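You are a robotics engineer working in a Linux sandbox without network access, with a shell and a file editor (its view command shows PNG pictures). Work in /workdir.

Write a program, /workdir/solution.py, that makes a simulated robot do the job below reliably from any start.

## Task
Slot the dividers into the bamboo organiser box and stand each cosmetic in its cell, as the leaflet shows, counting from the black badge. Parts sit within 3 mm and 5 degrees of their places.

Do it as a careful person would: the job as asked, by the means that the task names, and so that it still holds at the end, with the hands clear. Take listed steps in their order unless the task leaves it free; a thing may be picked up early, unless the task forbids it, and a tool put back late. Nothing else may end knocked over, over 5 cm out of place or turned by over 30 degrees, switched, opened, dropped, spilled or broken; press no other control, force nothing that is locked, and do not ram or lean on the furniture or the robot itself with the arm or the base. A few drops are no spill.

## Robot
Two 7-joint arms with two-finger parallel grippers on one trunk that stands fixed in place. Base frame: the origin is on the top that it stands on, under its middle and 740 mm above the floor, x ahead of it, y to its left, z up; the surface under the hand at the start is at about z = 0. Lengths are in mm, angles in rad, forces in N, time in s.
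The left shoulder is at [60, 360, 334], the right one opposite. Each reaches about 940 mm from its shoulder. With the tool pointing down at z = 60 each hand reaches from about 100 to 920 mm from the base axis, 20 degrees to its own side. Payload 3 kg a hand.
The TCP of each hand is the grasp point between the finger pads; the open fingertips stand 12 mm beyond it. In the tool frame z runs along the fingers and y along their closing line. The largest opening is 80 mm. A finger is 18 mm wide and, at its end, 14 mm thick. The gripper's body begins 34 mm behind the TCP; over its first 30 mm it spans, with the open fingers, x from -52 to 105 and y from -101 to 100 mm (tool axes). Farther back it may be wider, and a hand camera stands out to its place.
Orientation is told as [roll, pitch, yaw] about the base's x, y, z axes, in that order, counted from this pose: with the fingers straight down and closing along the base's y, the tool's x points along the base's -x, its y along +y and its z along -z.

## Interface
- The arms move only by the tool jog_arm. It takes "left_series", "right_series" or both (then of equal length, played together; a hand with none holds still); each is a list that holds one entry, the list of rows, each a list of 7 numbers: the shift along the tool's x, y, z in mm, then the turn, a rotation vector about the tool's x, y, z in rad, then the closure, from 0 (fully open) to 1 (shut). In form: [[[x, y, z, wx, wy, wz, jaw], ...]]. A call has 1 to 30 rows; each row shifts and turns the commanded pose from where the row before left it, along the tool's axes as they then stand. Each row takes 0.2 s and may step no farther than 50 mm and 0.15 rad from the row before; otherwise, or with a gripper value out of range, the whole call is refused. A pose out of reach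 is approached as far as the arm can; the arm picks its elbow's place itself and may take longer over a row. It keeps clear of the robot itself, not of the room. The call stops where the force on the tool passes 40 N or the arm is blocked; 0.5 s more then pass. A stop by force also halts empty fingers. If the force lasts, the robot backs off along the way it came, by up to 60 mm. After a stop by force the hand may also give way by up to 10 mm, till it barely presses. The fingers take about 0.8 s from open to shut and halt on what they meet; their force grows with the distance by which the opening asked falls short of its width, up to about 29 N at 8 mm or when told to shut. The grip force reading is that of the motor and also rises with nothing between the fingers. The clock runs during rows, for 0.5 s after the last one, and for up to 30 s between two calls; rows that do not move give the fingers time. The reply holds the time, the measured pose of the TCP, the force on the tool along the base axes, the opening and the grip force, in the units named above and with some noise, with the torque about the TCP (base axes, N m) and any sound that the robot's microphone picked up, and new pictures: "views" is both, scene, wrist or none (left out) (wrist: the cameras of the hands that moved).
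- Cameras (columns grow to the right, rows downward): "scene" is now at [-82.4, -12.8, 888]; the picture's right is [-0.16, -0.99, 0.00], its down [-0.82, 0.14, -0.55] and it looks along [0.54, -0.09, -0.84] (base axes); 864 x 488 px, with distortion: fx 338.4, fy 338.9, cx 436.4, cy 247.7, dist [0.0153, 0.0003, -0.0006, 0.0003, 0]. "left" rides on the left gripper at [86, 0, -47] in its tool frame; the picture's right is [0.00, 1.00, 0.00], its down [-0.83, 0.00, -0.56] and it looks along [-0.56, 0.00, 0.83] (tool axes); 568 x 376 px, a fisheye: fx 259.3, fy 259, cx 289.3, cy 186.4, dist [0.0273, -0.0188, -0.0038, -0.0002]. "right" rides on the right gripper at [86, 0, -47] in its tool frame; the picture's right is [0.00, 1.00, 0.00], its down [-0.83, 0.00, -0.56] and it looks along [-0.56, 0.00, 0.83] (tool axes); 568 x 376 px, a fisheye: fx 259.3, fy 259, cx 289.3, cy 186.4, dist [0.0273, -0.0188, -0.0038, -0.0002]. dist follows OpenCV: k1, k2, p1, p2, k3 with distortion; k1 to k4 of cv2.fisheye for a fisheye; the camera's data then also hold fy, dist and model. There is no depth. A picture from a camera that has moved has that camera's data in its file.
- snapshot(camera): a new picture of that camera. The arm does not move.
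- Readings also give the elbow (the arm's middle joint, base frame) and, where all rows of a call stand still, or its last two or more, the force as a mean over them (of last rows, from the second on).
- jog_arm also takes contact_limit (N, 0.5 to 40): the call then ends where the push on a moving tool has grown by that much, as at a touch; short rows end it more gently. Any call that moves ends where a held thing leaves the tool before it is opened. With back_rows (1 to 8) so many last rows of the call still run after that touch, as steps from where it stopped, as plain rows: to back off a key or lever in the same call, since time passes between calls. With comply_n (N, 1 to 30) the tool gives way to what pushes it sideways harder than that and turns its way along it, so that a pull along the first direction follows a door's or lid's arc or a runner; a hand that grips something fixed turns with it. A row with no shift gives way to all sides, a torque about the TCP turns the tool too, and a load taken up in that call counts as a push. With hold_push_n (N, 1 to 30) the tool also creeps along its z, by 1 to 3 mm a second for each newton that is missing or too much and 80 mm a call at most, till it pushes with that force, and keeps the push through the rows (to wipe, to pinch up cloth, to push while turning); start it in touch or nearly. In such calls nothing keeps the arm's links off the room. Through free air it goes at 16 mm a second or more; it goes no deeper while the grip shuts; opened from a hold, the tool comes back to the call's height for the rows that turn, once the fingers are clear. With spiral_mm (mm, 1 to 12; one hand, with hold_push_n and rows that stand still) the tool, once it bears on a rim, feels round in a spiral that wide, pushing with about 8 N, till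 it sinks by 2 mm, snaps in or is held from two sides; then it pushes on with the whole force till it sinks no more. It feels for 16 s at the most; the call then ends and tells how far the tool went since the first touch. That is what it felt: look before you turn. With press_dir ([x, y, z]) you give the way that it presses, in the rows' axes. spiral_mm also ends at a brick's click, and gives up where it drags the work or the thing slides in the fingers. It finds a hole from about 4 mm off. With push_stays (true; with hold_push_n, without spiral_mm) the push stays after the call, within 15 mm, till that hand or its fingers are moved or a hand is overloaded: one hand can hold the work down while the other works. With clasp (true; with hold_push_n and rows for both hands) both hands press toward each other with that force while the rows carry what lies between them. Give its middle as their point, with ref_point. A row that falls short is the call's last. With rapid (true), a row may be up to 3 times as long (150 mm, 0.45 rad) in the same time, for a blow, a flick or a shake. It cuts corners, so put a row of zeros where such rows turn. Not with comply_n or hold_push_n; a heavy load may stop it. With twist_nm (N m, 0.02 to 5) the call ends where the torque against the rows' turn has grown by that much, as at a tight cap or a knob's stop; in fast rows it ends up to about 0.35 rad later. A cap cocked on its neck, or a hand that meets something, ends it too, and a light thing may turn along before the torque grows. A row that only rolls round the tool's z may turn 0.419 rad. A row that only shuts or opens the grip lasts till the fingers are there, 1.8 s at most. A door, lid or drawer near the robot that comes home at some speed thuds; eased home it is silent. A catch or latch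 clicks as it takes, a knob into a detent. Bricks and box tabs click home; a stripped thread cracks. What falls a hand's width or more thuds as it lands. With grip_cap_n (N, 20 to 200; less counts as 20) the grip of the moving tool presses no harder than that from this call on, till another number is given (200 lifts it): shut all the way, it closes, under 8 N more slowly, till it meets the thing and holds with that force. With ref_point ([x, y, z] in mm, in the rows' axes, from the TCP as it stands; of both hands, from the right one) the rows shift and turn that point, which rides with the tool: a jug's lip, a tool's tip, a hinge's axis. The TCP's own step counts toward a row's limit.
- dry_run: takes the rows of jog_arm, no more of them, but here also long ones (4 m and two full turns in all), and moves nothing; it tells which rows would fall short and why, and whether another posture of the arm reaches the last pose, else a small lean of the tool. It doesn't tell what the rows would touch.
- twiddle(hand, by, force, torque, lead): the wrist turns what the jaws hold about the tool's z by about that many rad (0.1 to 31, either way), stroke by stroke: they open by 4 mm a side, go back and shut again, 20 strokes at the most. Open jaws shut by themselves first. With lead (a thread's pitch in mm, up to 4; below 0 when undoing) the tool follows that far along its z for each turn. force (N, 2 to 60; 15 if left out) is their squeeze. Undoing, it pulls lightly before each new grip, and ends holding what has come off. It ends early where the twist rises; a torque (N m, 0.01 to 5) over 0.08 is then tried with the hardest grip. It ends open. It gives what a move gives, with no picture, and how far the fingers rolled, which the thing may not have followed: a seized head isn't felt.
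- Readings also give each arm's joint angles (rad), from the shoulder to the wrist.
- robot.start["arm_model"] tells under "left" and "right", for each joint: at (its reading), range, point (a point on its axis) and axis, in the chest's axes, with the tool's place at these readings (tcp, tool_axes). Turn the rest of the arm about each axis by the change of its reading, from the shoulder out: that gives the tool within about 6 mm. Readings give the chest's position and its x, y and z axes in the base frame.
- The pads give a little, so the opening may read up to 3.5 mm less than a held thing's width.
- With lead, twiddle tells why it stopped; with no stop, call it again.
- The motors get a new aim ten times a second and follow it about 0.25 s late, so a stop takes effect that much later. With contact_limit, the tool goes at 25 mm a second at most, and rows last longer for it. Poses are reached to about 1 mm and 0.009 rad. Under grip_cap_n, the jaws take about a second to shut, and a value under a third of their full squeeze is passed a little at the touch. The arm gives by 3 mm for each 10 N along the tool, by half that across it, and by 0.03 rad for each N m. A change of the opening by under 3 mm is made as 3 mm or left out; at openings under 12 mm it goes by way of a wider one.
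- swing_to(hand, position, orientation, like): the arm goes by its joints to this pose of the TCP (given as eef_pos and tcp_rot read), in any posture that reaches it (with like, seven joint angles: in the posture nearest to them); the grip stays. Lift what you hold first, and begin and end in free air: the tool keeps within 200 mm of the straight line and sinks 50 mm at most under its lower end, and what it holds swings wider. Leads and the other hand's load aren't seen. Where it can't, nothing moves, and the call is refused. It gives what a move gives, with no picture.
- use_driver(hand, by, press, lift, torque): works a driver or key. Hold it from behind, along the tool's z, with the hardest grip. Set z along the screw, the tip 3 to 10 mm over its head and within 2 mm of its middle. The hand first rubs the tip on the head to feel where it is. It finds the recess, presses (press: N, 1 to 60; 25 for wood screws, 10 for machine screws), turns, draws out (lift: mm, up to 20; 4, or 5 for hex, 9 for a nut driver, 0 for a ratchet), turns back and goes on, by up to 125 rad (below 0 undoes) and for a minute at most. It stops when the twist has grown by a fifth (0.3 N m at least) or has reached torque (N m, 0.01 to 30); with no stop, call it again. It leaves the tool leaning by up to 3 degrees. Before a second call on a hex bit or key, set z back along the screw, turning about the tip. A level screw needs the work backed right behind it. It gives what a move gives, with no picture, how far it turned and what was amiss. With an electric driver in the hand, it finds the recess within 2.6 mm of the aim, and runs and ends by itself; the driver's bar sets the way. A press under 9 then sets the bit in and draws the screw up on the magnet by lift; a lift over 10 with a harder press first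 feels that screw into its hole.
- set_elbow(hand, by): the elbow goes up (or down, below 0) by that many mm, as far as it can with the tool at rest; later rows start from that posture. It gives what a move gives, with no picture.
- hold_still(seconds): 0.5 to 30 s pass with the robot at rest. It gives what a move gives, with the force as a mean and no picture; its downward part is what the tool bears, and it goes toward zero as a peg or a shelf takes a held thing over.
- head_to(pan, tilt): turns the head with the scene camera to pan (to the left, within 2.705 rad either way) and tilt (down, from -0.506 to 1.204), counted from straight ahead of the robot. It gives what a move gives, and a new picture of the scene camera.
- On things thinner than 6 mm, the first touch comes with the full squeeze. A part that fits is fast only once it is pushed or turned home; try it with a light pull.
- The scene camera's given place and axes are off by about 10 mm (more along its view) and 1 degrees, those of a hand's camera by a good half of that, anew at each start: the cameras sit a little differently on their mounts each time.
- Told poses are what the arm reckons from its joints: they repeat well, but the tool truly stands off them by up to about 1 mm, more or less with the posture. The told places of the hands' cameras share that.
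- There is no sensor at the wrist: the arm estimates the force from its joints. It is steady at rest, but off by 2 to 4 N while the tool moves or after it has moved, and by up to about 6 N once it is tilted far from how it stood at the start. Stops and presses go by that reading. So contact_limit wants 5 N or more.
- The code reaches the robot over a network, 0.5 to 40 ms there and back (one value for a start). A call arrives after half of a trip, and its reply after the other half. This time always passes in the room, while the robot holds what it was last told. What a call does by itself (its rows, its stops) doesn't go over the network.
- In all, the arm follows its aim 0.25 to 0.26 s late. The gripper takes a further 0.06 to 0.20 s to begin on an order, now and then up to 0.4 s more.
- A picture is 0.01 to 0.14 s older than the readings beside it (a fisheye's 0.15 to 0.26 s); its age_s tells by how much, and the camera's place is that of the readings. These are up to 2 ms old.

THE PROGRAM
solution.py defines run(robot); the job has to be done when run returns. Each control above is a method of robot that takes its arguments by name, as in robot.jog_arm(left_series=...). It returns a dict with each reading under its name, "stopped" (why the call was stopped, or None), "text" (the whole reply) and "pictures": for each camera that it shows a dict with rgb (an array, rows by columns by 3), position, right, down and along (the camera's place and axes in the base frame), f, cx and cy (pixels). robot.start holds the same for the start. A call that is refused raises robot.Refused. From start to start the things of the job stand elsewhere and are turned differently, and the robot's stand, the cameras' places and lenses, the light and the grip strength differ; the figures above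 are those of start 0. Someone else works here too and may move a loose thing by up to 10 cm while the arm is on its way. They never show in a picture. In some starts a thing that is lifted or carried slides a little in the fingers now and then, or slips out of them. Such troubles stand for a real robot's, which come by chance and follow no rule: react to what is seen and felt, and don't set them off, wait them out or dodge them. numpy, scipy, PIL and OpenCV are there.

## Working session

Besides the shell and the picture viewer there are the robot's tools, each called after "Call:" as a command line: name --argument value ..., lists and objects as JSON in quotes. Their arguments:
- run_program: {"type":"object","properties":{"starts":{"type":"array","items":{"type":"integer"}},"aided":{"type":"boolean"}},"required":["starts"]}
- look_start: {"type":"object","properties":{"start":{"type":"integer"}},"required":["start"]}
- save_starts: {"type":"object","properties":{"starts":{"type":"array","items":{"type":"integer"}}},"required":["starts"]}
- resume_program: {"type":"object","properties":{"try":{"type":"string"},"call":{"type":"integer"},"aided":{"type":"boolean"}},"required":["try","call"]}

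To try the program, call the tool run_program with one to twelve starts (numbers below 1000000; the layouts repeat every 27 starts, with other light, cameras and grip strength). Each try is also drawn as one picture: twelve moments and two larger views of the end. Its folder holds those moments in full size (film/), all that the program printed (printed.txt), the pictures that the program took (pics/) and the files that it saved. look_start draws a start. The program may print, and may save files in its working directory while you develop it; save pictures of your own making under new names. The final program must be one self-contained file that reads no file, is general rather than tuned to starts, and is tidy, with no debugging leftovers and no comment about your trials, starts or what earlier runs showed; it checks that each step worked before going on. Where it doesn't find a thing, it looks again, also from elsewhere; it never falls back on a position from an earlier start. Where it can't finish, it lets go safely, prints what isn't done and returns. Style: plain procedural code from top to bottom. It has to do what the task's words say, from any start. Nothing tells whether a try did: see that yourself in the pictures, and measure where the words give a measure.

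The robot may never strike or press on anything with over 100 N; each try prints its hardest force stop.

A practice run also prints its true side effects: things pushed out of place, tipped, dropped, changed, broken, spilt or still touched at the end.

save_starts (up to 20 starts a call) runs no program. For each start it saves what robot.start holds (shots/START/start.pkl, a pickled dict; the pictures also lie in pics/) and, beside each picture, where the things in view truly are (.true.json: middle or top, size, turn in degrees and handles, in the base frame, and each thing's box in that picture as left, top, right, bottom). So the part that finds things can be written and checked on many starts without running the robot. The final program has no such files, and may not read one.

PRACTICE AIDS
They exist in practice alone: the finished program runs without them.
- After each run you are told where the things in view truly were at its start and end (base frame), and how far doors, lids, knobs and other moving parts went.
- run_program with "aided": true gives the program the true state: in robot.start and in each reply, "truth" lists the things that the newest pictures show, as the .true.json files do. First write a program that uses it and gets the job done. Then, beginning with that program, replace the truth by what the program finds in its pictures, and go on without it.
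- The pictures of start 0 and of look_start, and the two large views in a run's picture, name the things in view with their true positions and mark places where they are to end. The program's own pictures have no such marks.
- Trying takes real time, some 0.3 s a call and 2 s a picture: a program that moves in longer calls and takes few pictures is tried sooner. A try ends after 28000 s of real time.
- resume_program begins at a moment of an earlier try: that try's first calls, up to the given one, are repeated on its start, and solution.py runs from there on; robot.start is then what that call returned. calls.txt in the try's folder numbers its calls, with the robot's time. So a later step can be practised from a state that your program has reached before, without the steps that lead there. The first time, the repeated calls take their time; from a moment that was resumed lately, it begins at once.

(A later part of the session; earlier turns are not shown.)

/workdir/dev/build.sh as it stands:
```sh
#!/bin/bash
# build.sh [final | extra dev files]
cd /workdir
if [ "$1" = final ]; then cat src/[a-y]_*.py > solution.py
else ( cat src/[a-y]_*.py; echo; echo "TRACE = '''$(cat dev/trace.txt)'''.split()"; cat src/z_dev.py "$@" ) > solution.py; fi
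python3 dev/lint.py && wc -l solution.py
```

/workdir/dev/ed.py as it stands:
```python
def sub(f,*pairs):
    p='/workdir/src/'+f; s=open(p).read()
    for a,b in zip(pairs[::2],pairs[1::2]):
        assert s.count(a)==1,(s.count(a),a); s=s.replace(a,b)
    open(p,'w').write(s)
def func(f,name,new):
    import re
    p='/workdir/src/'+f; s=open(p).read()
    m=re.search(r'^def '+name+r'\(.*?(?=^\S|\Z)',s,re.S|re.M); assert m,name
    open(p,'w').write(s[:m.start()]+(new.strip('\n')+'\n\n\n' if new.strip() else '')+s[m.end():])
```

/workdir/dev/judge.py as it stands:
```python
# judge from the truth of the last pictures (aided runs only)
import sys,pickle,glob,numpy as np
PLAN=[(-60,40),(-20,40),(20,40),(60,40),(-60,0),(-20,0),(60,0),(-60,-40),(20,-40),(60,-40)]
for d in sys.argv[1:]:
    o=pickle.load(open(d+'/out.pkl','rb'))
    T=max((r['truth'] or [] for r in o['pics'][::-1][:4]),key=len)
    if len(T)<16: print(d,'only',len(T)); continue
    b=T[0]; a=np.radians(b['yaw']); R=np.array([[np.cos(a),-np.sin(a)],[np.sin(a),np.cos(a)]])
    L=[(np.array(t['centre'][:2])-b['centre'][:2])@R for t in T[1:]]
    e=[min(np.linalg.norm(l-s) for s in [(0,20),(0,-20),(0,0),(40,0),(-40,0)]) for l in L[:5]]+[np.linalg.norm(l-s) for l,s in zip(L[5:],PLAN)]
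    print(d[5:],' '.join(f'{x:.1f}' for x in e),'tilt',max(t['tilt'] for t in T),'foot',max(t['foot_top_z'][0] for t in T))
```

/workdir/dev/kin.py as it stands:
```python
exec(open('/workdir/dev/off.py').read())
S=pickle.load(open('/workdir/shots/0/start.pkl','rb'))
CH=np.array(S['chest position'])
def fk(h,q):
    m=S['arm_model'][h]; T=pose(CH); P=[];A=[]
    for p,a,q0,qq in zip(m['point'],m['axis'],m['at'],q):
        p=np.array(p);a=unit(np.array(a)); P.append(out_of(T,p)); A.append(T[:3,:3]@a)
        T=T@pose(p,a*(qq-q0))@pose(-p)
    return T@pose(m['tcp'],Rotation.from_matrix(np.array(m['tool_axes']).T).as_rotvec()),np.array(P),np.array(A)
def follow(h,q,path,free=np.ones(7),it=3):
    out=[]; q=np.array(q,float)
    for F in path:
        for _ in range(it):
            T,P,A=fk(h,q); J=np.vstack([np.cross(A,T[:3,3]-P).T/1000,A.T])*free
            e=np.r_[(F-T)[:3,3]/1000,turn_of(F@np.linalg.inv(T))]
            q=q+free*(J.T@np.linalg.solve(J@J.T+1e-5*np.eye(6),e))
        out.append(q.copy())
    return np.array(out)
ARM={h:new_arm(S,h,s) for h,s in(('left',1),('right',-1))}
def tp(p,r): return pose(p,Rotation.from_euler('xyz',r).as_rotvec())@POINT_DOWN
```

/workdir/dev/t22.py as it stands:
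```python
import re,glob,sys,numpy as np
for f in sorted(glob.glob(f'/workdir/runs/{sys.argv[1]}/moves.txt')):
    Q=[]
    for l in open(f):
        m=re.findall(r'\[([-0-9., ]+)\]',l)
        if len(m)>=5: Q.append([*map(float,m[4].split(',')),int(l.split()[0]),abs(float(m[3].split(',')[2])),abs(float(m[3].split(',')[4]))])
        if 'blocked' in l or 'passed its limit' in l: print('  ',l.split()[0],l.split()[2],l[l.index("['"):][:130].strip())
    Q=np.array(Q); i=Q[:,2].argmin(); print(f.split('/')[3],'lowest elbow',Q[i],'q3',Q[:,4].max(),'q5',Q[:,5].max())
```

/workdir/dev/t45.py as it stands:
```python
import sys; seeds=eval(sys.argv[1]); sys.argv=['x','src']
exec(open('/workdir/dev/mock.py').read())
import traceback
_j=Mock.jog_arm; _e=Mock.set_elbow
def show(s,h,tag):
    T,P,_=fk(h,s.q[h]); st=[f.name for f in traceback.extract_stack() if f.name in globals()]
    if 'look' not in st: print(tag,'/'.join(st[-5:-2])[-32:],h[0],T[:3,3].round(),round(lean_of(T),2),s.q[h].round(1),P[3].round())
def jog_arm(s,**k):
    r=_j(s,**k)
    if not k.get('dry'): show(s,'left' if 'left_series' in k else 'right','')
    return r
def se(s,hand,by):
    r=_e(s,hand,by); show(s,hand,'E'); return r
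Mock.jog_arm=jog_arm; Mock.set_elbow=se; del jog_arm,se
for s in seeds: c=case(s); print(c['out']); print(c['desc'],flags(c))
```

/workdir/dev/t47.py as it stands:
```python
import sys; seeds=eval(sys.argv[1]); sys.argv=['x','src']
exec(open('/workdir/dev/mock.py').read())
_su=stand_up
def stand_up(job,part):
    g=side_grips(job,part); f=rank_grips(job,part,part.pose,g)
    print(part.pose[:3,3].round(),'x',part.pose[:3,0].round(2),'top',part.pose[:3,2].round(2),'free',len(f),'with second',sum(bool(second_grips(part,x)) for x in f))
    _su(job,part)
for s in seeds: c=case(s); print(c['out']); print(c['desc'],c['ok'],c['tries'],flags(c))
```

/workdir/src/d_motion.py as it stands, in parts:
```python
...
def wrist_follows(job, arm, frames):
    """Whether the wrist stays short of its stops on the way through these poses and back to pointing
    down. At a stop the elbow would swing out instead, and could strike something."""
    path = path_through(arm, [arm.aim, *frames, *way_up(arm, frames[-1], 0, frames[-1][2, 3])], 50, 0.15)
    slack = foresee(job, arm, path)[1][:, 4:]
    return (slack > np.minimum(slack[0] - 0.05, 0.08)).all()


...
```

```bash
cd /workdir && export OMP_NUM_THREADS=1 && python3 dev/t45.py '[1060]' | cut -c1-170 | head -50
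```

```text
 choose_grip/park/travel r [ 562. -465.  370.] 0.02 [ 0.  -0.1 -0.2  2.1 -0.   1.2 -0.7] [ 102. -376.  658.]
 choose_grip/park/travel r [ 620. -570.  370.] 0.0 [-0.1  0.1 -0.3  1.8  0.   1.2 -0.4] [ 178. -394.  637.]
 close_on/close_on/travel r [241. 139. 168.] 0.0 [ 0.5  0.3  0.7  2.3 -0.3  0.7  1.4] [ 158. -245.  623.]
E close_on/travel/move r [241. 139. 168.] 0.0 [ 1.2  0.2  0.1  2.3 -0.   0.7  1.2] [ 111. -228.  628.]
 close_on/close_on/travel r [241. 139. 101.] 0.0 [ 1.2  0.3  0.   2.3 -0.   0.5  1.2] [ 128. -189.  604.]
 pick_up/close_on/close_on r [241. 139.  21.] 0.0 [ 1.2  0.5  0.   2.2 -0.   0.3  1.2] [ 146. -142.  561.]
 pick_up/close_on/close_on r [241. 139.  21.] 0.0 [ 1.2  0.5  0.   2.2 -0.   0.3  1.2] [ 146. -142.  561.]
 deal_with/stand_up/pick_up r [241. 139.  76.] 0.0 [ 1.2  0.4  0.   2.3 -0.   0.5  1.2] [ 134. -174.  592.]
 set_down/hover_over/travel r [278. -54.  51.] 0.0 [ 1.1  0.2 -0.1  2.8  0.2  0.2  1.8] [ 134. -231.  625.]
 stand_up/set_down/lower r [278. -54.  27.] 0.0 [ 1.1  0.3 -0.1  2.7  0.2  0.1  1.7] [ 150. -210.  610.]
 stand_up/set_down/lower r [278. -54.  16.] 0.0 [ 1.   0.4 -0.   2.7  0.2  0.1  1.7] [ 157. -201.  602.]
 stand_up/set_down/let_go r [278. -54.  16.] 0.0 [ 1.   0.4 -0.   2.7  0.2  0.1  1.7] [ 157. -201.  602.]
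 stand_up/set_down/let_go r [278. -54.  91.] 0.0 [ 1.2  0.1 -0.2  2.8  0.1  0.3  1.9] [ 115. -274.  644.]
 choose_grip/park/travel r [ 620. -570.  370.] 0.0 [ 0.   0.1 -0.4  1.8  0.1  1.2 -0.4] [ 179. -390.  637.]
 close_on/close_on/travel l [279. -19. 370.] 0.0 [ 0.9 -0.4  0.2  2.4  0.1  1.2 -2.9] [ 27. 380. 658.]
 close_on/close_on/travel l [268. -40.  98.] 0.35 [ 1.3  0.3 -0.4  2.6 -1.3 -0.1 -1.8] [134. 223. 621.]
 pick_up/close_on/close_on l [284. -62.  23.] 0.35 [ 1.   0.5 -0.   2.2 -2.1 -0.  -1. ] [196. 171. 563.]
 pick_up/close_on/close_on l [284. -62.  23.] 0.35 [ 1.   0.5 -0.   2.2 -2.1 -0.  -1. ] [196. 171. 563.]
 deal_with/stand_up/pick_up l [284. -62.  78.] 0.35 [ 1.5  0.5 -0.6  2.3 -1.8 -0.3 -1.2] [118. 160. 586.]
E stand_up/pick_up/move l [284. -62.  78.] 0.35 [ 1.5  0.5 -0.6  2.3 -1.9 -0.3 -1.2] [121. 162. 586.]
 deal_with/stand_up/travel l [276. -47.  91.] 0.13 [ 1.5  0.6 -0.5  2.  -2.6 -0.5 -0.3] [123. 136. 563.]
Setback: the left hand did not get to its aim: None.
 free_hands/attempt/free_hand l [274. -43. 115.] 0.13 [ 1.4  0.5 -0.4  2.  -2.8 -0.6 -0.2] [125. 153. 579.]
Setback: the left hand did not get to its aim: None.
Setback: the place of the red lipstick is out of reach.
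Setback: the place of the red lipstick is out of reach.
 free_hands/attempt/free_hand l [274. -43.  28.] 0.13 [ 1.3  0.7 -0.3  2.  -2.7 -0.4 -0.3] [153. 121. 537.]
 free_hands/attempt/free_hand l [274. -43.  16.] 0.13 [ 1.3  0.7 -0.3  2.  -2.7 -0.4 -0.3] [157. 117. 530.]
 attempt/free_hand/let_go l [274. -43.  16.] 0.13 [ 1.3  0.7 -0.3  2.  -2.7 -0.4 -0.3] [157. 117. 530.]
 attempt/free_hand/let_go l [269. -35.  91.] 0.13 [ 1.4  0.5 -0.4  2.1 -2.7 -0.5 -0.2] [129. 149. 573.]
 free_hands/attempt/free_hand l [261. -18. 139.] 0.15 [ 1.5  0.4 -0.6  2.2 -2.8 -0.5 -0.2] [109. 181. 603.]
Setback: the left hand did not get to its aim: None.
 deal_with/park/travel l [248.   9. 171.] 0.18 [ 1.8  0.2 -0.9  2.3 -2.8 -0.5 -0.2] [ 86. 218. 627.]
Setback: the left hand did not get to its aim: None.
 deal_with/park/travel l [620. 570. 370.] 0.0 [-0.4  0.1 -0.   1.8  0.   1.2 -0.4] [174. 403. 637.]
 choose_grip/park/travel r [ 620. -570.  370.] 0.0 [-0.   0.1 -0.4  1.8  0.   1.2 -0.4] [ 178. -392.  637.]
 close_on/close_on/travel l [302. -10. 370.] 0.2 [ 0.8 -0.2  0.2  2.2  0.   1.4 -2.9] [ 55. 343. 660.]
 close_on/close_on/travel l [280. -50. 100.] 0.22 [ 0.9  0.3  0.2  2.4 -0.   0.7 -3. ] [155. 225. 616.]
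 pick_up/close_on/close_on l [270. -36.  22.] 0.22 [ 0.9  0.5  0.2  2.4 -0.1  0.5 -2.9] [184. 188. 583.]
 pick_up/close_on/close_on l [270. -36.  22.] 0.22 [ 0.9  0.5  0.2  2.4 -0.1  0.5 -2.9] [184. 188. 583.]
 deal_with/stand_up/pick_up l [270. -36.  87.] 0.22 [ 0.9  0.3  0.2  2.4 -0.   0.7 -3. ] [154. 225. 616.]
 deal_with/stand_up/travel l [399. -90. 135.] 0.82 [ 0.4  0.4  0.4  2.3  1.5  0.5 -2. ] [211. 256. 605.]
 deal_with/stand_up/travel l [399. -90. 135.] 0.82 [ 0.4  0.4  0.4  2.3  1.5  0.5 -2. ] [211. 256. 605.]
 close_on/close_on/travel r [ 418. -173.  206.] 0.82 [ 0.7 -0.1 -0.5  2.7  1.   0.9 -1.7] [ 104. -373.  658.]
 stand_up/close_on/close_on r [ 403. -116.  151.] 0.82 [ 0.8  0.  -0.4  2.6  1.3  0.9 -1.9] [ 144. -321.  647.]
 stand_up/close_on/close_on r [ 403. -116.  151.] 0.82 [ 0.8  0.  -0.4  2.6  1.3  0.9 -1.9] [ 144. -321.  647.]
 deal_with/stand_up/let_go l [399. -90. 135.] 0.82 [ 0.4  0.4  0.4  2.3  1.5  0.5 -2. ] [211. 256. 605.]
 deal_with/stand_up/let_go l [419. -12. 210.] 0.82 [ 0.3  0.1  0.4  2.4  1.3  0.7 -1.9] [144. 304. 645.]
 set_down/park/travel l [620. 570. 370.] 0.0 [-0.3  0.1 -0.1  1.8  0.   1.2 -0.4] [175. 400. 637.]
 set_down/hover_over/travel r [276. -51.  93.] 0.0 [ 1.   0.1 -0.   2.8  0.   0.3 -0.4] [ 117. -277.  645.]
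```

```bash
cd /workdir && export OMP_NUM_THREADS=1 && python3 - <<'E'
import pickle,glob
S=pickle.load(open(glob.glob('/workdir/shots/*/start.pkl')[0],'rb')); print(S['arm_model']['left']['range'])
E
cp src/d_motion.py /tmp/d_motion.bak; python3 - <<'E'
exec(open('/workdir/dev/ed.py').read())
sub('d_motion.py',"np.minimum(slack[0] - 0.05, 0.08))","np.minimum(slack[0] - 0.05, (0.75, 0.08, 0.08)))")
E
time python3 dev/mock.py src 'range(1000,1300)'
```

```text
[[-2.86234, 2.86234], [-1.72788, 1.72788], [-2.86234, 2.86234], [0.10472, 3.03687], [-2.86234, 2.86234], [-0.57596, 3.12414], [-3.64774, 2.07694]]
1018 L2 teal varnish [253. 102.] y-148 OK 3 4 {'things': (-3.62, 'deal_with/stand_up/set_down/lower')} []
1044 L0 black short divider [-287.  150.] y-47 OK 2 3 {'leaf': (71.43, 'stand_up/pick_up/close_on/close_on')} []
1060 L0 red lipstick [281. -12.] y94 OK 5 5 {'swing': (0.0, 'run/case/attempt/deal_with')} ['the left hand did not get to its aim: None.', 'the place of the red lipstick is out of reach.']
1076 L0 black short divider [-267.  159.] y-97 FAIL 10 0 {} ['the black short divider cannot be gripped.']
1099 L3 black short divider [-292.  150.] y-57 OK 2 3 {'leaf': (67.07, 'stand_up/pick_up/close_on/close_on')} []
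1150 L2 black short divider [-238.  130.] y-11 FAIL 10 0 {} ['the black short divider cannot be gripped.']
1191 L3 black short divider [-300.  161.] y-56 FAIL 10 0 {} ['the black short divider cannot be gripped.']
1200 L0 pink lipstick [155. -93.] y130 OK 3 4 {'things': (-8.97, 'deal_with/stand_up/set_down/lower')} []
1210 L2 white long divider [94. 59.] y105 OK 5 6 {} []
1243 L3 black short divider [-22.  72.] y91 OK 3 4 {'things': (-0.29, 'deal_with/stand_up/set_down/lower')} []
1248 L0 black short divider [ 56. 114.] y-137 OK 3 4 {'things': (-0.39, 'deal_with/stand_up/set_down/let_go')} []
300 ok 297 tries [  0   0 220  65  10   2   0   0   0   0   3] t 2.7 {'leaf': 2, 'elbow': 0, 'hands': 0, 'arms': 0, 'things': 4, 'limit': 0, 'swing': 1}
real	6m53.890s
user	13m39.691s
sys	0m1.746s
```

```bash
cd /workdir && export OMP_NUM_THREADS=1 && sed -i 's/(0.75, 0.08, 0.08)/(0.9, 0.08, 0.08)/' src/d_motion.py && python3 dev/t47.py '[1060,1210]' && time python3 dev/mock.py src 'range(1000,1150)' && dev/build.sh && cat dev/trace.txt dev/stress.py dev/stress3.py dev/lg.sh
```

```text
[237. 138.  20.] x [-0.06  1.   -0.  ] top [-1.   -0.06 -0.  ] free 10 with second 3
[276. -51.  20.] x [0.81 0.59 0.  ] top [-0.59  0.81 -0.  ] free 34 with second 8
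Setback: the left hand did not get to its aim: None.
Setback: the left hand did not get to its aim: None.
Setback: the place of the red lipstick is out of reach.
Setback: the place of the red lipstick is out of reach.
Setback: the left hand did not get to its aim: None.
Setback: the left hand did not get to its aim: None.
[267. -32.  16.] x [ 0.81  0.59 -0.  ] top [-0.58  0.79  0.22] free 24 with second 1

1060 L0 red lipstick [281. -12.] y94 True 5 {'swing': (0.0, 'case/attempt/deal_with')}
[445.  -6.  10.] x [-0.26  0.97  0.  ] top [0.97 0.26 0.  ] free 2 with second 0
[445.  -6.  10.] x [-0.26  0.97  0.  ] top [0.97 0.26 0.  ] free 2 with second 0
[445.  -6.  10.] x [-0.26  0.97  0.  ] top [0.97 0.26 0.  ] free 3 with second 1
[410.   9.  10.] x [-1.    0.04  0.  ] top [ 0.04  1.   -0.  ] free 13 with second 9

1210 L2 white long divider [94. 59.] y105 True 5 {}
1018 L2 teal varnish [253. 102.] y-148 OK 3 4 {'things': (-3.62, 'deal_with/stand_up/set_down/lower')} []
1044 L0 black short divider [-287.  150.] y-47 OK 2 3 {'leaf': (71.43, 'stand_up/pick_up/close_on/close_on')} []
1060 L0 red lipstick [281. -12.] y94 OK 5 5 {'swing': (0.0, 'run/case/attempt/deal_with')} ['the left hand did not get to its aim: None.', 'the place of the red lipstick is out of reach.']
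1076 L0 black short divider [-267.  159.] y-97 FAIL 10 0 {} ['the black short divider cannot be gripped.']
1099 L3 black short divider [-292.  150.] y-57 OK 2 3 {'leaf': (67.07, 'stand_up/pick_up/close_on/close_on')} []
150 ok 149 tries [  0   0 110  34   4   1   0   0   0   0   1] t 2.6 {'leaf': 2, 'elbow': 0, 'hands': 0, 'arms': 0, 'things': 1, 'limit': 0, 'swing': 1}
unused: ['sys']
1905 solution.py
calibrate read_leaflet survey deal_with inspect free_hands stand_up move_aside set_down find_box_again prepare plan_handover drag_clear
_put_in=put_in
STRESS=SimpleNamespace(rng=None,done=set(),p=0.5,lo=-1)
def put_in(job,arm):
    if STRESS.rng is None: STRESS.rng=np.random.default_rng(int(abs(job.robot.start['left_eef_pos'][0]*10+job.box.pose[0,3]*1000)))
    rng=STRESS.rng; part=arm.load
    if id(part) not in STRESS.done:
        STRESS.done.add(id(part))
        if rng.random()<STRESS.p:
            goal=part.goal; turns=np.arange(48)*np.pi/24
            if part.kind in DIVIDERS:
                slots=[pose((x,y,-18),UP*yaw) for x,y,yaw in DIVIDERS[part.kind][4]]; filled=[o.goal for o in job.parts if o.placed]
                goal=next(s for s in slots if not any(np.allclose(s,g) for g in filled)); turns=(0,np.pi)
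            seat=job.box.pose@goal; seat=seat@best_turn(job,arm,seat,turns)
            tool=carrying(arm,seat); pts=obstacles(job,part)
            h=next((h for h in range(20,160,5) if is_free(job,arm,pts,raised(tool,h),12)),160)
            fr=route(job,arm,raised(tool,h)); u=max(rng.uniform(STRESS.lo,1),0)
            path=path_through(arm,fr[:2],3,0.03); f=path[int(u*(len(path)-1))] if u else arm.aim
            f=f@pose(turn=(rng.normal(0,.07),rng.normal(0,.07),0))
            log('INJECT',name_of(part),round(u,2),brief(f@arm.grip))
            move(job,arm,*(fr[:1] if u else []),f); move(job,arm,gap=arm.opening+8,) ; job.robot.hold_still(seconds=1); move(job,arm,raised(arm.aim,25)); move(job,arm,gap=0)
    return _put_in(job,arm)
MOST_TRIES=6
_pick_up=pick_up
S3=SimpleNamespace(rng=None,true=None)
def pick_up(job,arm,part,grip):
    if S3.rng is None: S3.rng=np.random.default_rng(int(abs(job.robot.start['left_eef_pos'][0]*10+job.box.pose[0,3]*1000)))
    rng=S3.rng; S3.true=None
    if part.tries>1 or not is_upright(part) or not np.allclose(grip.held,grip.frame): return _pick_up(job,arm,part,grip)
    for _ in range(30):
        sw=rng.uniform(-.55,.55) if rng.random()<.35 else rng.normal(0,.1); dz=rng.uniform(0,7); dx=rng.normal(0,1)
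        g=new_grip(grip.held@pose((dx,0,-dz),(0,sw,0)),grip.width,0)
        if rank_grips(job,part,part.pose,[g]) and can_reach(job,arm,backed(part.pose@g.frame,80),part.pose@g.frame): break
    else: return _pick_up(job,arm,part,grip)
    _pick_up(job,arm,part,g)
    move(job,arm,raised(arm.aim,50*abs(sw)+10),raised(arm.aim,80*abs(sw)+20)@pose(turn=(0,-sw,0)))
    S3.true=arm.grip; arm.grip=np.linalg.inv(grip.held); part.pose=arm.hand.pose@arm.grip
    log('INJECT',name_of(part),'swivel %.2f slide %.1f x %.1f'%(sw,dz,dx))
_jobstate=jobstate
def jobstate():
    s=_jobstate()
    if s: s['true_grip']=S3.true
    return s
MOST_TRIES=5
#!/bin/bash
# lg.sh run [from [to]]
f=/workdir/runs/$1/log.txt; p=$(grep -m1 " prepare " $f | awk '{print $1+1}'); a=${2:-${p:-0}}
awk -v a=$a -v b=${3:-999999} '$1>=a && $1<=b' $f | grep -v -E "lower|confirm.*True|has_slid.*False|plan_handover.*None|free_hands|survey ..|deal_with .*None|dry|close_on.*t0.0>|inspect|stand_up .*None" | sed 's/ -> None//; s/held=<[^>]*> //g; s/span=[0-9.]* //g; s/  */ /g; s/white //; s/black //; s/ divider//; s/ [0-9.]*s$//' | cut -c1-${W:-150} | head -${N:-30}
real	3m18.470s
user	6m32.015s
sys	0m0.863s
```

Call:
run_program --starts '[28,35,20,142]' --aided true

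```text
start 28: the program ran to its end; ended at 826 s after 491 calls; force stops 0; side effects: none; picture: runs/057_start28/film.png
truly, at the start (base frame, mm): bamboo organiser box middle [467.0, -28.0, 29.0], turned 135.0 degrees; long divider middle [672.0, -149.0, 26.0], turned 135.0 degrees; long divider middle [633.0, -188.0, 26.0], turned 135.0 degrees; short divider middle [590.0, -230.0, 26.0], turned 135.0 degrees; short divider middle [551.0, -269.0, 26.0], turned 135.0 degrees; short divider middle [513.0, -308.0, 26.0], turned 135.0 degrees; nail varnish middle [297.0, 113.0, 45.0], turned 135.0 degrees; nail varnish middle [240.0, -42.0, 45.0], turned 135.0 degrees; nail varnish middle [400.0, 117.0, 45.0], turned 135.0 degrees; nail varnish middle [244.0, 60.0, 45.0], turned 135.0 degrees; lipstick tube middle [301.0, 216.0, 46.0], turned 135.0 degrees; lipstick tube middle [293.0, 11.0, 46.0], turned 135.0 degrees; lipstick tube middle [191.0, 7.0, 46.0], turned 135.0 degrees; balm stick middle [194.0, 110.0, 39.0], turned 135.0 degrees; balm stick middle [346.0, 64.0, 39.0], turned 135.0 degrees; balm stick middle [350.0, 166.0, 39.0], turned 135.0 degrees
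truly, at the end (base frame, mm): bamboo organiser box middle [467.0, -30.0, 29.0], turned 135.0 degrees; long divider middle [481.0, -15.0, 32.0], turned 135.0 degrees; long divider middle [453.0, -43.0, 32.0], turned 135.0 degrees; short divider middle [468.0, -29.0, 32.0], turned 45.0 degrees; short divider middle [495.0, -58.0, 32.0], turned 45.0 degrees; short divider middle [439.0, 0.0, 32.0], turned 45.0 degrees; nail varnish middle [482.0, -99.0, 51.0], turned 133.0 degrees; nail varnish middle [453.0, -72.0, 51.0], turned 148.0 degrees; nail varnish middle [426.0, -44.0, 51.0], turned 136.0 degrees; nail varnish middle [396.0, -16.0, 51.0], turned 138.0 degrees; lipstick tube middle [510.0, -72.0, 52.0], turned 124.0 degrees; lipstick tube middle [482.0, -44.0, 52.0], turned 126.0 degrees; lipstick tube middle [426.0, 13.0, 52.0], turned 117.0 degrees; balm stick middle [539.0, -44.0, 45.0], turned 80.0 degrees; balm stick middle [482.0, 12.0, 45.0], turned 157.0 degrees; balm stick middle [455.0, 42.0, 45.0], turned 123.0 degrees
All parts are in place.

start 35: the program ran to its end; ended at 1206 s after 685 calls; force stops 0; side effects: none; picture: runs/057_start35/film.png
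truly, at the start (base frame, mm): bamboo organiser box middle [467.0, -28.0, 29.0], turned 135.0 degrees; long divider middle [672.0, -148.0, 26.0], turned 135.0 degrees; long divider middle [633.0, -187.0, 26.0], turned 135.0 degrees; short divider middle [590.0, -230.0, 26.0], turned 135.0 degrees; short divider middle [552.0, -269.0, 26.0], turned 135.0 degrees; short divider middle [513.0, -308.0, 26.0], turned 135.0 degrees; nail varnish middle [297.0, 113.0, 45.0], turned 135.0 degrees; nail varnish middle [240.0, -42.0, 45.0], turned 135.0 degrees; nail varnish middle [400.0, 117.0, 45.0], turned 135.0 degrees; nail varnish middle [244.0, 60.0, 45.0], turned 135.0 degrees; lipstick tube middle [301.0, 216.0, 46.0], turned 135.0 degrees; lipstick tube middle [293.0, 11.0, 46.0], turned 135.0 degrees; lipstick tube middle [191.0, 7.0, 46.0], turned 135.0 degrees; balm stick middle [194.0, 110.0, 39.0], turned 135.0 degrees; balm stick middle [346.0, 64.0, 39.0], turned 135.0 degrees; balm stick middle [350.0, 166.0, 39.0], turned 135.0 degrees
truly, at the end (base frame, mm): bamboo organiser box middle [467.0, -29.0, 29.0], turned 135.0 degrees; long divider middle [481.0, -15.0, 32.0], turned 135.0 degrees; long divider middle [453.0, -44.0, 32.0], turned 135.0 degrees; short divider middle [467.0, -29.0, 32.0], turned 45.0 degrees; short divider middle [439.0, -2.0, 32.0], turned 45.0 degrees; short divider middle [495.0, -57.0, 32.0], turned 45.0 degrees; nail varnish middle [481.0, -98.0, 51.0], turned 138.0 degrees; nail varnish middle [452.0, -73.0, 51.0], turned 148.0 degrees; nail varnish middle [425.0, -44.0, 51.0], turned 138.0 degrees; nail varnish middle [396.0, -14.0, 51.0], turned 133.0 degrees; lipstick tube middle [509.0, -71.0, 52.0], turned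 125.0 degrees; lipstick tube middle [481.0, -44.0, 52.0], turned 131.0 degrees; lipstick tube middle [425.0, 14.0, 52.0], turned 118.0 degrees; balm stick middle [537.0, -43.0, 45.0], turned -169.0 degrees; balm stick middle [482.0, 14.0, 45.0], turned 56.0 degrees; balm stick middle [455.0, 42.0, 45.0], turned 129.0 degrees
Setback: the black short divider slipped out of the fingers.
Setback: the blue balm slipped out of the fingers.
All parts are in place.

start 20: the program ran to its end; ended at 736 s after 474 calls; force stops 0; side effects: none; picture: runs/057_start20/film.png
truly, at the start (base frame, mm): bamboo organiser box middle [560.0, -100.0, 29.0], turned 90.0 degrees; long divider middle [620.0, -330.0, 26.0], turned 90.0 degrees; long divider middle [565.0, -330.0, 26.0], turned 90.0 degrees; short divider middle [505.0, -330.0, 26.0], turned 90.0 degrees; short divider middle [450.0, -330.0, 26.0], turned 90.0 degrees; short divider middle [395.0, -330.0, 26.0], turned 90.0 degrees; nail varnish middle [540.0, 120.0, 45.0], turned 90.0 degrees; nail varnish middle [390.0, 50.0, 45.0], turned 90.0 degrees; nail varnish middle [615.0, 50.0, 45.0], turned 90.0 degrees; nail varnish middle [465.0, 120.0, 45.0], turned 90.0 degrees; lipstick tube middle [615.0, 190.0, 46.0], turned 90.0 degrees; lipstick tube middle [465.0, 50.0, 46.0], turned 90.0 degrees; lipstick tube middle [390.0, 120.0, 46.0], turned 90.0 degrees; balm stick middle [465.0, 190.0, 39.0], turned 90.0 degrees; balm stick middle [540.0, 50.0, 39.0], turned 90.0 degrees; balm stick middle [615.0, 120.0, 39.0], turned 90.0 degrees
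truly, at the end (base frame, mm): bamboo organiser box middle [559.0, -100.0, 29.0], turned 90.0 degrees; long divider middle [579.0, -100.0, 32.0], turned 90.0 degrees; long divider middle [539.0, -101.0, 32.0], turned 90.0 degrees; short divider middle [559.0, -100.0, 32.0], turned -180.0 degrees; short divider middle [560.0, -140.0, 32.0], turned 0.0 degrees; short divider middle [559.0, -61.0, 32.0], turned 0.0 degrees; nail varnish middle [520.0, -161.0, 51.0], turned 93.0 degrees; nail varnish middle [520.0, -119.0, 51.0], turned 90.0 degrees; nail varnish middle [519.0, -81.0, 51.0], turned 90.0 degrees; nail varnish middle [518.0, -40.0, 51.0], turned 93.0 degrees; lipstick tube middle [559.0, -160.0, 52.0], turned 94.0 degrees; lipstick tube middle [559.0, -120.0, 52.0], turned 115.0 degrees; lipstick tube middle [559.0, -40.0, 52.0], turned 120.0 degrees; balm stick middle [598.0, -161.0, 45.0], turned 108.0 degrees; balm stick middle [599.0, -79.0, 45.0], turned 87.0 degrees; balm stick middle [599.0, -40.0, 45.0], turned 110.0 degrees
All parts are in place.

start 142: the program ran to its end; ended at 884 s after 530 calls; force stops 0; side effects: none; picture: runs/057_start142/film.png
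truly, at the start (base frame, mm): bamboo organiser box middle [467.0, -28.0, 29.0], turned 135.0 degrees; long divider middle [672.0, -148.0, 26.0], turned 135.0 degrees; long divider middle [633.0, -187.0, 26.0], turned 135.0 degrees; short divider middle [590.0, -230.0, 26.0], turned 135.0 degrees; short divider middle [552.0, -269.0, 26.0], turned 135.0 degrees; short divider middle [513.0, -308.0, 26.0], turned 135.0 degrees; nail varnish middle [297.0, 113.0, 45.0], turned 135.0 degrees; nail varnish middle [240.0, -42.0, 45.0], turned 135.0 degrees; nail varnish middle [400.0, 117.0, 45.0], turned 135.0 degrees; nail varnish middle [244.0, 60.0, 45.0], turned 135.0 degrees; lipstick tube middle [301.0, 216.0, 46.0], turned 135.0 degrees; lipstick tube middle [293.0, 11.0, 46.0], turned 135.0 degrees; lipstick tube middle [191.0, 7.0, 46.0], turned 135.0 degrees; balm stick middle [194.0, 110.0, 39.0], turned 135.0 degrees; balm stick middle [346.0, 64.0, 39.0], turned 135.0 degrees; balm stick middle [350.0, 166.0, 39.0], turned 135.0 degrees
truly, at the end (base frame, mm): bamboo organiser box middle [469.0, -28.0, 29.0], turned 136.0 degrees; long divider middle [482.0, -14.0, 32.0], turned 136.0 degrees; long divider middle [455.0, -43.0, 32.0], turned 136.0 degrees; short divider middle [469.0, -28.0, 32.0], turned -134.0 degrees; short divider middle [497.0, -57.0, 32.0], turned -135.0 degrees; short divider middle [440.0, -1.0, 32.0], turned 46.0 degrees; nail varnish middle [484.0, -98.0, 51.0], turned 135.0 degrees; nail varnish middle [454.0, -71.0, 51.0], turned 145.0 degrees; nail varnish middle [427.0, -43.0, 51.0], turned 136.0 degrees; nail varnish middle [397.0, -14.0, 51.0], turned 134.0 degrees; lipstick tube middle [511.0, -68.0, 52.0], turned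 122.0 degrees; lipstick tube middle [482.0, -43.0, 52.0], turned 129.0 degrees; lipstick tube middle [425.0, 13.0, 52.0], turned 113.0 degrees; balm stick middle [539.0, -40.0, 45.0], turned -170.0 degrees; balm stick middle [482.0, 13.0, 45.0], turned 162.0 degrees; balm stick middle [453.0, 42.0, 45.0], turned 130.0 degrees
All parts are in place.
```

```bash
cd /workdir && python3 dev/judge.py runs/057* ; python3 dev/t22.py '057*'; N=60 dev/lg.sh 057_start35 | grep -v "deal_with" | head -40; dev/build.sh dev/stress.py
```

```text
057_start142 1.0 0.6 0.0 1.4 0.8 0.6 1.6 0.2 1.5 2.0 1.8 1.1 1.3 1.7 0.8 tilt 0 foot 14.0
057_start20 0.0 1.0 0.0 1.0 1.0 1.4 1.4 1.0 1.0 0.0 0.0 0.0 1.4 1.0 0.0 tilt 2 foot 14.0
057_start28 0.9 1.2 1.4 0.4 1.7 1.9 0.4 1.4 0.3 0.7 0.9 1.5 1.3 1.0 2.5 tilt 0 foot 14.0
057_start35 0.2 0.9 0.0 1.3 0.4 1.7 1.8 1.0 0.9 0.6 0.9 0.7 0.7 1.0 2.2 tilt 2 foot 14.0
057_start142 lowest elbow [ 3.11e+02 -2.51e+02  5.13e+02  1.48e+02  1.00e-01  1.00e-01] q3 0.8 q5 1.0
057_start20 lowest elbow [3.07e+02 1.75e+02 4.40e+02 4.48e+02 3.00e-01 3.00e-01] q3 1.0 q5 0.7
057_start28 lowest elbow [ 3.07e+02 -2.37e+02  5.09e+02  1.52e+02  2.00e-01  2.00e-01] q3 0.9 q5 0.9
057_start35 lowest elbow [ 2.98e+02 -2.17e+02  5.06e+02  1.53e+02  3.00e-01  4.00e-01] q3 0.9 q5 1.5
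 267 locate short <[ 550.6 -269.2 25.6] y-45.0 t0.0> err[-0.4 -0.2 -0.4] true y135.0 t0 m [0.81 0.49 0.44 0.48]
 363 confirm red varnish <[481. -98.5 50.6] y134.9 t0.0> err[ 0. -0.5 -0.4] true y138.0 t0 -> False m [0.68]
 546 locate blue balm <[394.2 65.2 22.3] y89.2 t90.0> err[ 0.2 0.2 -0.7] true y90.0 t90 m [0.97 0.97 0.96 0.96]
 626 plan_handover (blue balm,frame=<[ 2.4 7.6 -23.2] y43.9 t90.0> width=29.40 cost=2.08 gap=36.40 room=2.46) -> (left,<[399.7 -96.3 147.6] y12.1 t46.
 631 close_on blue balm <[394.4 65.3 22.3] y89.4 t90.0> err[ 0.4 0.3 -0.7] true y90.0 t90 m [0.99 0.99]
 638 close_on blue balm <[399.7 -99. 147.2] y11.1 t49.2> err[-0.3 -2. 0.2] true y42.0 t48 m [0.68]
 649 set_down (right,<[0. 0. 0.] y0.0 t0.0>)
 685 END clock 1205.5 cpu 41 pics 115
unused: ['sys']
1927 solution.py
```

Call:
run_program --starts '[34,47,88]' --aided true

```text
start 34: the program ran to its end; ended at 2856 s after 1624 calls; force stops 0; side effects: organiser balm green on the floor; picture: runs/058_start34/film.png
truly, at the start (base frame, mm): bamboo organiser box middle [467.0, -28.0, 29.0], turned 135.0 degrees; long divider middle [672.0, -148.0, 26.0], turned 135.0 degrees; long divider middle [633.0, -187.0, 26.0], turned 135.0 degrees; short divider middle [590.0, -230.0, 26.0], turned 135.0 degrees; short divider middle [552.0, -269.0, 26.0], turned 135.0 degrees; short divider middle [513.0, -308.0, 26.0], turned 135.0 degrees; nail varnish middle [297.0, 113.0, 45.0], turned 135.0 degrees; nail varnish middle [240.0, -42.0, 45.0], turned 135.0 degrees; nail varnish middle [400.0, 117.0, 45.0], turned 135.0 degrees; nail varnish middle [244.0, 60.0, 45.0], turned 135.0 degrees; lipstick tube middle [301.0, 216.0, 46.0], turned 135.0 degrees; lipstick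 tube middle [293.0, 11.0, 46.0], turned 135.0 degrees; lipstick tube middle [191.0, 7.0, 46.0], turned 135.0 degrees; balm stick middle [194.0, 110.0, 39.0], turned 135.0 degrees; balm stick middle [346.0, 64.0, 39.0], turned 135.0 degrees; balm stick middle [350.0, 166.0, 39.0], turned 135.0 degrees
truly, at the end (base frame, mm): bamboo organiser box middle [468.0, -28.0, 29.0], turned 135.0 degrees; long divider middle [482.0, -15.0, 32.0], turned 135.0 degrees; long divider middle [453.0, -43.0, 32.0], turned 135.0 degrees; short divider middle [468.0, -29.0, 32.0], turned -135.0 degrees; short divider middle [496.0, -57.0, 32.0], turned 45.0 degrees; short divider middle [439.0, -1.0, 32.0], turned 43.0 degrees; nail varnish middle [482.0, -99.0, 51.0], turned 94.0 degrees; nail varnish middle [454.0, -71.0, 51.0], turned 131.0 degrees; nail varnish middle [301.0, 72.0, 45.0], turned 12.0 degrees; nail varnish middle [397.0, -13.0, 51.0], turned 139.0 degrees; lipstick tube middle [511.0, -70.0, 52.0], turned 125.0 degrees; lipstick tube middle [483.0, -44.0, 52.0], turned 101.0 degrees; lipstick tube middle [425.0, 14.0, 52.0], turned 115.0 degrees; balm stick middle [934.0, 279.0, -725.0], turned 120.0 degrees; balm stick middle [482.0, 14.0, 45.0], turned 129.0 degrees; balm stick middle [454.0, 43.0, 45.0], turned 130.0 degrees
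Setback: the purple varnish slipped out of the fingers.
Setback: the red varnish slipped out of the fingers.
Setback: the purple varnish slipped out of the fingers.
Setback: the purple varnish slipped out of the fingers.
Setback: the red lipstick slipped out of the fingers.
Setback: the yellow balm slipped out of the fingers.
Setback: the green balm slipped out of the fingers.
Setback: the green balm is not in sight.
Setback: the green balm is not in sight.
Not in place: purple varnish, green balm.

start 47: the program ran to its end; ended at 4041 s after 2381 calls; force stops 0; side effects: none; picture: runs/058_start47/film.png
truly, at the start (base frame, mm): bamboo organiser box middle [560.0, -100.0, 29.0], turned 90.0 degrees; long divider middle [620.0, -330.0, 26.0], turned 90.0 degrees; long divider middle [565.0, -330.0, 26.0], turned 90.0 degrees; short divider middle [505.0, -330.0, 26.0], turned 90.0 degrees; short divider middle [450.0, -330.0, 26.0], turned 90.0 degrees; short divider middle [395.0, -330.0, 26.0], turned 90.0 degrees; nail varnish middle [540.0, 120.0, 45.0], turned 90.0 degrees; nail varnish middle [390.0, 50.0, 45.0], turned 90.0 degrees; nail varnish middle [615.0, 50.0, 45.0], turned 90.0 degrees; nail varnish middle [465.0, 120.0, 45.0], turned 90.0 degrees; lipstick tube middle [615.0, 190.0, 46.0], turned 90.0 degrees; lipstick tube middle [465.0, 50.0, 46.0], turned 90.0 degrees; lipstick tube middle [390.0, 120.0, 46.0], turned 90.0 degrees; balm stick middle [465.0, 190.0, 39.0], turned 90.0 degrees; balm stick middle [540.0, 50.0, 39.0], turned 90.0 degrees; balm stick middle [615.0, 120.0, 39.0], turned 90.0 degrees
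truly, at the end (base frame, mm): bamboo organiser box middle [562.0, -102.0, 29.0], turned 90.0 degrees; long divider middle [542.0, -101.0, 32.0], turned 90.0 degrees; long divider middle [582.0, -101.0, 32.0], turned 90.0 degrees; short divider middle [562.0, -101.0, 32.0], turned 179.0 degrees; short divider middle [562.0, -141.0, 32.0], turned 180.0 degrees; short divider middle [374.0, -317.0, 17.0], turned 90.0 degrees; nail varnish middle [522.0, -162.0, 51.0], turned 92.0 degrees; nail varnish middle [519.0, 109.0, 45.0], turned 162.0 degrees; nail varnish middle [521.0, -83.0, 51.0], turned -96.0 degrees; nail varnish middle [521.0, -42.0, 51.0], turned 90.0 degrees; lipstick tube middle [562.0, -161.0, 52.0], turned 120.0 degrees; lipstick tube middle [562.0, -121.0, 52.0], turned 88.0 degrees; lipstick tube middle [561.0, -41.0, 52.0], turned 117.0 degrees; balm stick middle [602.0, -162.0, 45.0], turned 106.0 degrees; balm stick middle [602.0, -81.0, 45.0], turned 34.0 degrees; balm stick middle [600.0, -42.0, 45.0], turned 109.0 degrees
Setback: the white long divider slipped out of the fingers.
Setback: the white long divider slipped out of the fingers.
Setback: the black short divider slipped out of the fingers.
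Setback: the black short divider slipped out of the fingers.
Setback: the black short divider slipped out of the fingers.
Setback: the black short divider cannot be gripped.
Setback: the black short divider cannot be gripped.
Setback: the black short divider cannot be gripped.
Setback: the black short divider cannot be gripped.
Setback: the black short divider cannot be gripped.
Setback: the purple varnish slipped out of the fingers.
Setback: the red varnish slipped out of the fingers.
Setback: the teal varnish slipped out of the fingers.
Setback: the yellow varnish slipped out of the fingers.
Setback: the teal varnish slipped out of the fingers.
Setback: the red lipstick slipped out of the fingers.
Setback: the pink lipstick slipped out of the fingers.
Setback: the teal varnish slipped out of the fingers.
Setback: the blue balm slipped out of the fingers.
Not in place: black short divider, teal varnish.

start 88: the program ran to its end; ended at 2101 s after 1162 calls; force stops 0; side effects: none; picture: runs/058_start88/film.png
truly, at the start (base frame, mm): bamboo organiser box middle [467.0, -28.0, 29.0], turned 135.0 degrees; long divider middle [672.0, -148.0, 26.0], turned 135.0 degrees; long divider middle [633.0, -187.0, 26.0], turned 135.0 degrees; short divider middle [590.0, -230.0, 26.0], turned 135.0 degrees; short divider middle [552.0, -269.0, 26.0], turned 135.0 degrees; short divider middle [513.0, -308.0, 26.0], turned 135.0 degrees; nail varnish middle [297.0, 113.0, 45.0], turned 135.0 degrees; nail varnish middle [240.0, -42.0, 45.0], turned 135.0 degrees; nail varnish middle [400.0, 117.0, 45.0], turned 135.0 degrees; nail varnish middle [244.0, 60.0, 45.0], turned 135.0 degrees; lipstick tube middle [301.0, 216.0, 46.0], turned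 135.0 degrees; lipstick tube middle [293.0, 11.0, 46.0], turned 135.0 degrees; lipstick tube middle [191.0, 7.0, 46.0], turned 135.0 degrees; balm stick middle [194.0, 110.0, 39.0], turned 135.0 degrees; balm stick middle [346.0, 64.0, 39.0], turned 135.0 degrees; balm stick middle [350.0, 166.0, 39.0], turned 135.0 degrees
truly, at the end (base frame, mm): bamboo organiser box middle [467.0, -29.0, 29.0], turned 135.0 degrees; long divider middle [481.0, -14.0, 32.0], turned 135.0 degrees; long divider middle [453.0, -43.0, 32.0], turned 135.0 degrees; short divider middle [467.0, -28.0, 32.0], turned 45.0 degrees; short divider middle [495.0, -57.0, 32.0], turned -135.0 degrees; short divider middle [517.0, -367.0, 10.0], turned 135.0 degrees; nail varnish middle [482.0, -99.0, 51.0], turned 138.0 degrees; nail varnish middle [453.0, -72.0, 51.0], turned 145.0 degrees; nail varnish middle [425.0, -44.0, 51.0], turned 133.0 degrees; nail varnish middle [396.0, -14.0, 51.0], turned 133.0 degrees; lipstick tube middle [509.0, -72.0, 52.0], turned 124.0 degrees; lipstick tube middle [481.0, -44.0, 52.0], turned 135.0 degrees; lipstick tube middle [424.0, 14.0, 52.0], turned 111.0 degrees; balm stick middle [537.0, -43.0, 45.0], turned 81.0 degrees; balm stick middle [482.0, 13.0, 45.0], turned 158.0 degrees; balm stick middle [454.0, 42.0, 45.0], turned 127.0 degrees
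Setback: the white long divider slipped out of the fingers.
Setback: the black short divider slipped out of the fingers.
Setback: the black short divider slipped out of the fingers.
Setback: the hand met something on its way to the black short divider.
Setback: the green balm does not sit in its place.
Not in place: black short divider.
```

```bash
cd /workdir; python3 dev/t22.py '058*'; N=200 W=170 dev/lg.sh 058_start88 | grep -v "deal_with" | head -50
```

```text
058_start34 lowest elbow [ 3.02e+02 -2.29e+02  5.09e+02  1.60e+02  2.00e-01  3.00e-01] q3 1.1 q5 1.5
058_start47 lowest elbow [2.69e+02 1.32e+02 4.40e+02 2.23e+03 1.00e-01 2.00e-01] q3 1.2 q5 1.4
058_start88 lowest elbow [ 3.36e+02 -3.25e+02  5.04e+02  2.55e+02  3.00e-01  4.00e-01] q3 0.9 q5 1.0
 132 INJECT long 0.72 <[502.8 -83.1 81.2] y135.0 t3.7>
 206 locate long <[495.6 -72.7 59. ] y138.0 t21.8> err[0.6 0.3 0. ] true y138.0 t22 m [0.64 0.57 0.58 0.7 ]
 236 close_on long <[495.4 -72.8 58.8] y138.1 t21.8> err[ 0.4 0.2 -0.2] true y138.0 t22 m [1. 1.]
 326 measure_grip short <[468.4 -28.7 131.4] y-12.5 t0.4> err[ 1.4 0.3 -0.6] true y-12.0 t0 -> True m [0.51 0.52 0.82 0.82]
 345 INJECT short 0.41 <[ 528.5 -181.6 81.2] y-8.7 t2.6>
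 400 locate short <[ 528.4 -178.3 25.2] y167.3 t0.0> err[ 0.4 0.7 -0.8] true y167.0 t0 m [0.8 0.44 0.39 0.4 ]
 410 INJECT short 0 <[ 513.2 -306.4 79.8] y134.9 t2.2>
 473 locate short <[ 491.8 -325.5 16.4] y-50.3 t111.0> err[-0.2 0.5 0.4] true y130.0 t111 m [0.46 0.37 0.46 0.49]
 507 move_aside (short,()) -> False
 580 locate short <[ 493.6 -331.2 9.2] y-45.9 t90.0> err[ 0.6 -0.2 -0.8] true y134.0 t90 m [0.45 0.41 0.43 0.48]
 580 drag_clear (short,()) -> True
 594 move_aside (short,()) -> False
 643 drag_clear (short,()) -> True
 668 plan_handover (short,frame=<[46.5 10.6 0. ] y-0.0 t90.0> width=36.00 cost=1.32 gap=58.00 room=4.94) -> (right,<[399.7 -94.3 117.2] y180.0 t46.8>,frame=<[-40. 0. 11.]
 672 ERR stand_up the hand met something on its way to the short
 729 move_aside (short,()) -> False
 775 drag_clear (short,()) -> True
 796 move_aside (short,()) -> False
 843 drag_clear (short,()) -> True
1061 confirm green balm <[536.3 -42.7 44.3] y134.7 t0.0> err[ 0.3 0.3 -0.7] true y81.0 t0 -> False m [0.67]
1078 confirm green balm <[535.7 -42.4 44.3] y134.8 t0.0> err[-0.3 0.6 -0.7] true y81.0 t0 -> False m [0.77]
1162 END clock 2100.6 cpu 108 pics 195
```

```bash
cd /workdir && N=400 W=150 dev/lg.sh 058_start47 | grep -v "deal_with" | grep -E "short|teal|move_aside|drag" | head -70
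```

```text
 299 INJECT short 0.75 <[ 546.1 -160. 81.3] y-22.9 t3.1>
 370 locate short <[ 546.4 -160.8 67.7] y157.0 t0.2> err[ 0.4 -0.8 -0.3] true y157.0 t0 m [0.55 0.55 0.52 0.54]
 376 close_on short <[ 546. -160.7 67.7] y156.8 t0.2> err[ 0. -0.7 -0.3] true y157.0 t0 m [0.96 0.98 0.98]
 397 INJECT short 0.84 <[ 541.5 -172.6 81.3] y165.1 t5.6>
 468 locate short <[ 541. -173.6 67.7] y-15.3 t0.1> err[ 0. -0.6 -0.3] true y165.0 t0 m [0.61 0.6 0.53 0.58]
 474 close_on short <[ 539. -173. 67.7] y-15.3 t0.1> err[-2. -0. -0.3] true y165.0 t0 m [0.96 0.79 0.78]
 496 INJECT short 0.04 <[ 401.8 -319.1 81.5] y86.4 t4.5>
 597 locate short <[ 374.1 -317.3 16.3] y-90.2 t112.3> err[ 0.1 -0.3 -0.7] true y90.0 t113 m [0.46 0.47 0.46 0.48]
 627 move_aside (short,()) -> False
 627 drag_clear (short,()) -> False
 627 move_aside (short,()) -> False
 627 ERR stand_up the short cannot be gripped
 687 move_aside (short,()) -> False
 687 drag_clear (short,()) -> False
 687 move_aside (short,()) -> False
 687 ERR stand_up the short cannot be gripped
 754 move_aside (short,()) -> False
 754 drag_clear (short,()) -> False
 754 move_aside (short,()) -> False
 754 ERR stand_up the short cannot be gripped
 820 move_aside (short,()) -> False
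 820 drag_clear (short,()) -> False
 820 move_aside (short,()) -> False
 820 ERR stand_up the short cannot be gripped
 884 move_aside (short,()) -> False
 884 drag_clear (short,()) -> False
 884 move_aside (short,()) -> False
 884 ERR stand_up the short cannot be gripped
1219 locate teal varnish <[391.5 49.2 44.2] y35.0 t0.0> err[ 0.5 0.2 -0.8] true y92.0 t0 m [0.96 0.5 0.46 0.45]
1299 INJECT teal varnish 0.65 <[477.3 -63.1 100.4] y36.8 t2.7>
1368 locate teal varnish <[ 464. -167.4 39.3] y-88.3 t58.2> err[-1. -0.4 0.3] true y-144.0 t58 m [0.52 0.92 0.3 0.46]
1453 move_aside (red varnish,(blue balm,yellow varnish,blue balm,yellow varnish,red lipstick)) -> True
1550 plan_handover (teal varnish,frame=<[ 1. -3.4 -12.8] y-103.1 t90.0> width=29.37 cost=2.36 gap=51.37 room=8.00) -> (left,<[ 464. -102. 147.2] y167.
1556 close_on teal varnish <[ 464.4 -168.2 38.8] y-87.9 t58.2> err[-0.6 -0.2 -0.2] true y-139.0 t58 m [0.73 0.79]
1570 close_on teal varnish <[ 464.1 -102.1 147.9] y168.5 t47.1> err[ 0.1 -0.1 0.9] true y85.0 t47 m [0.87]
1936 move_aside (pink lipstick,()) -> False
1936 drag_clear (pink lipstick,()) -> False
1951 move_aside (pink lipstick,(teal varnish,purple varnish,red varnish,orange lipstick,yellow varnish,blue balm,red lipstick)) -> True
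2004 locate teal varnish <[518.6 108.7 44.2] y5.0 t0.0> err[ 0.6 -0.3 -0.8] true y101.0 t0 m [0.97]
2056 move_aside (pink lipstick,()) -> False
2056 drag_clear (pink lipstick,()) -> False
2071 move_aside (pink lipstick,(teal varnish,purple varnish,red varnish,orange lipstick,yellow varnish,blue balm,red lipstick)) -> True
```

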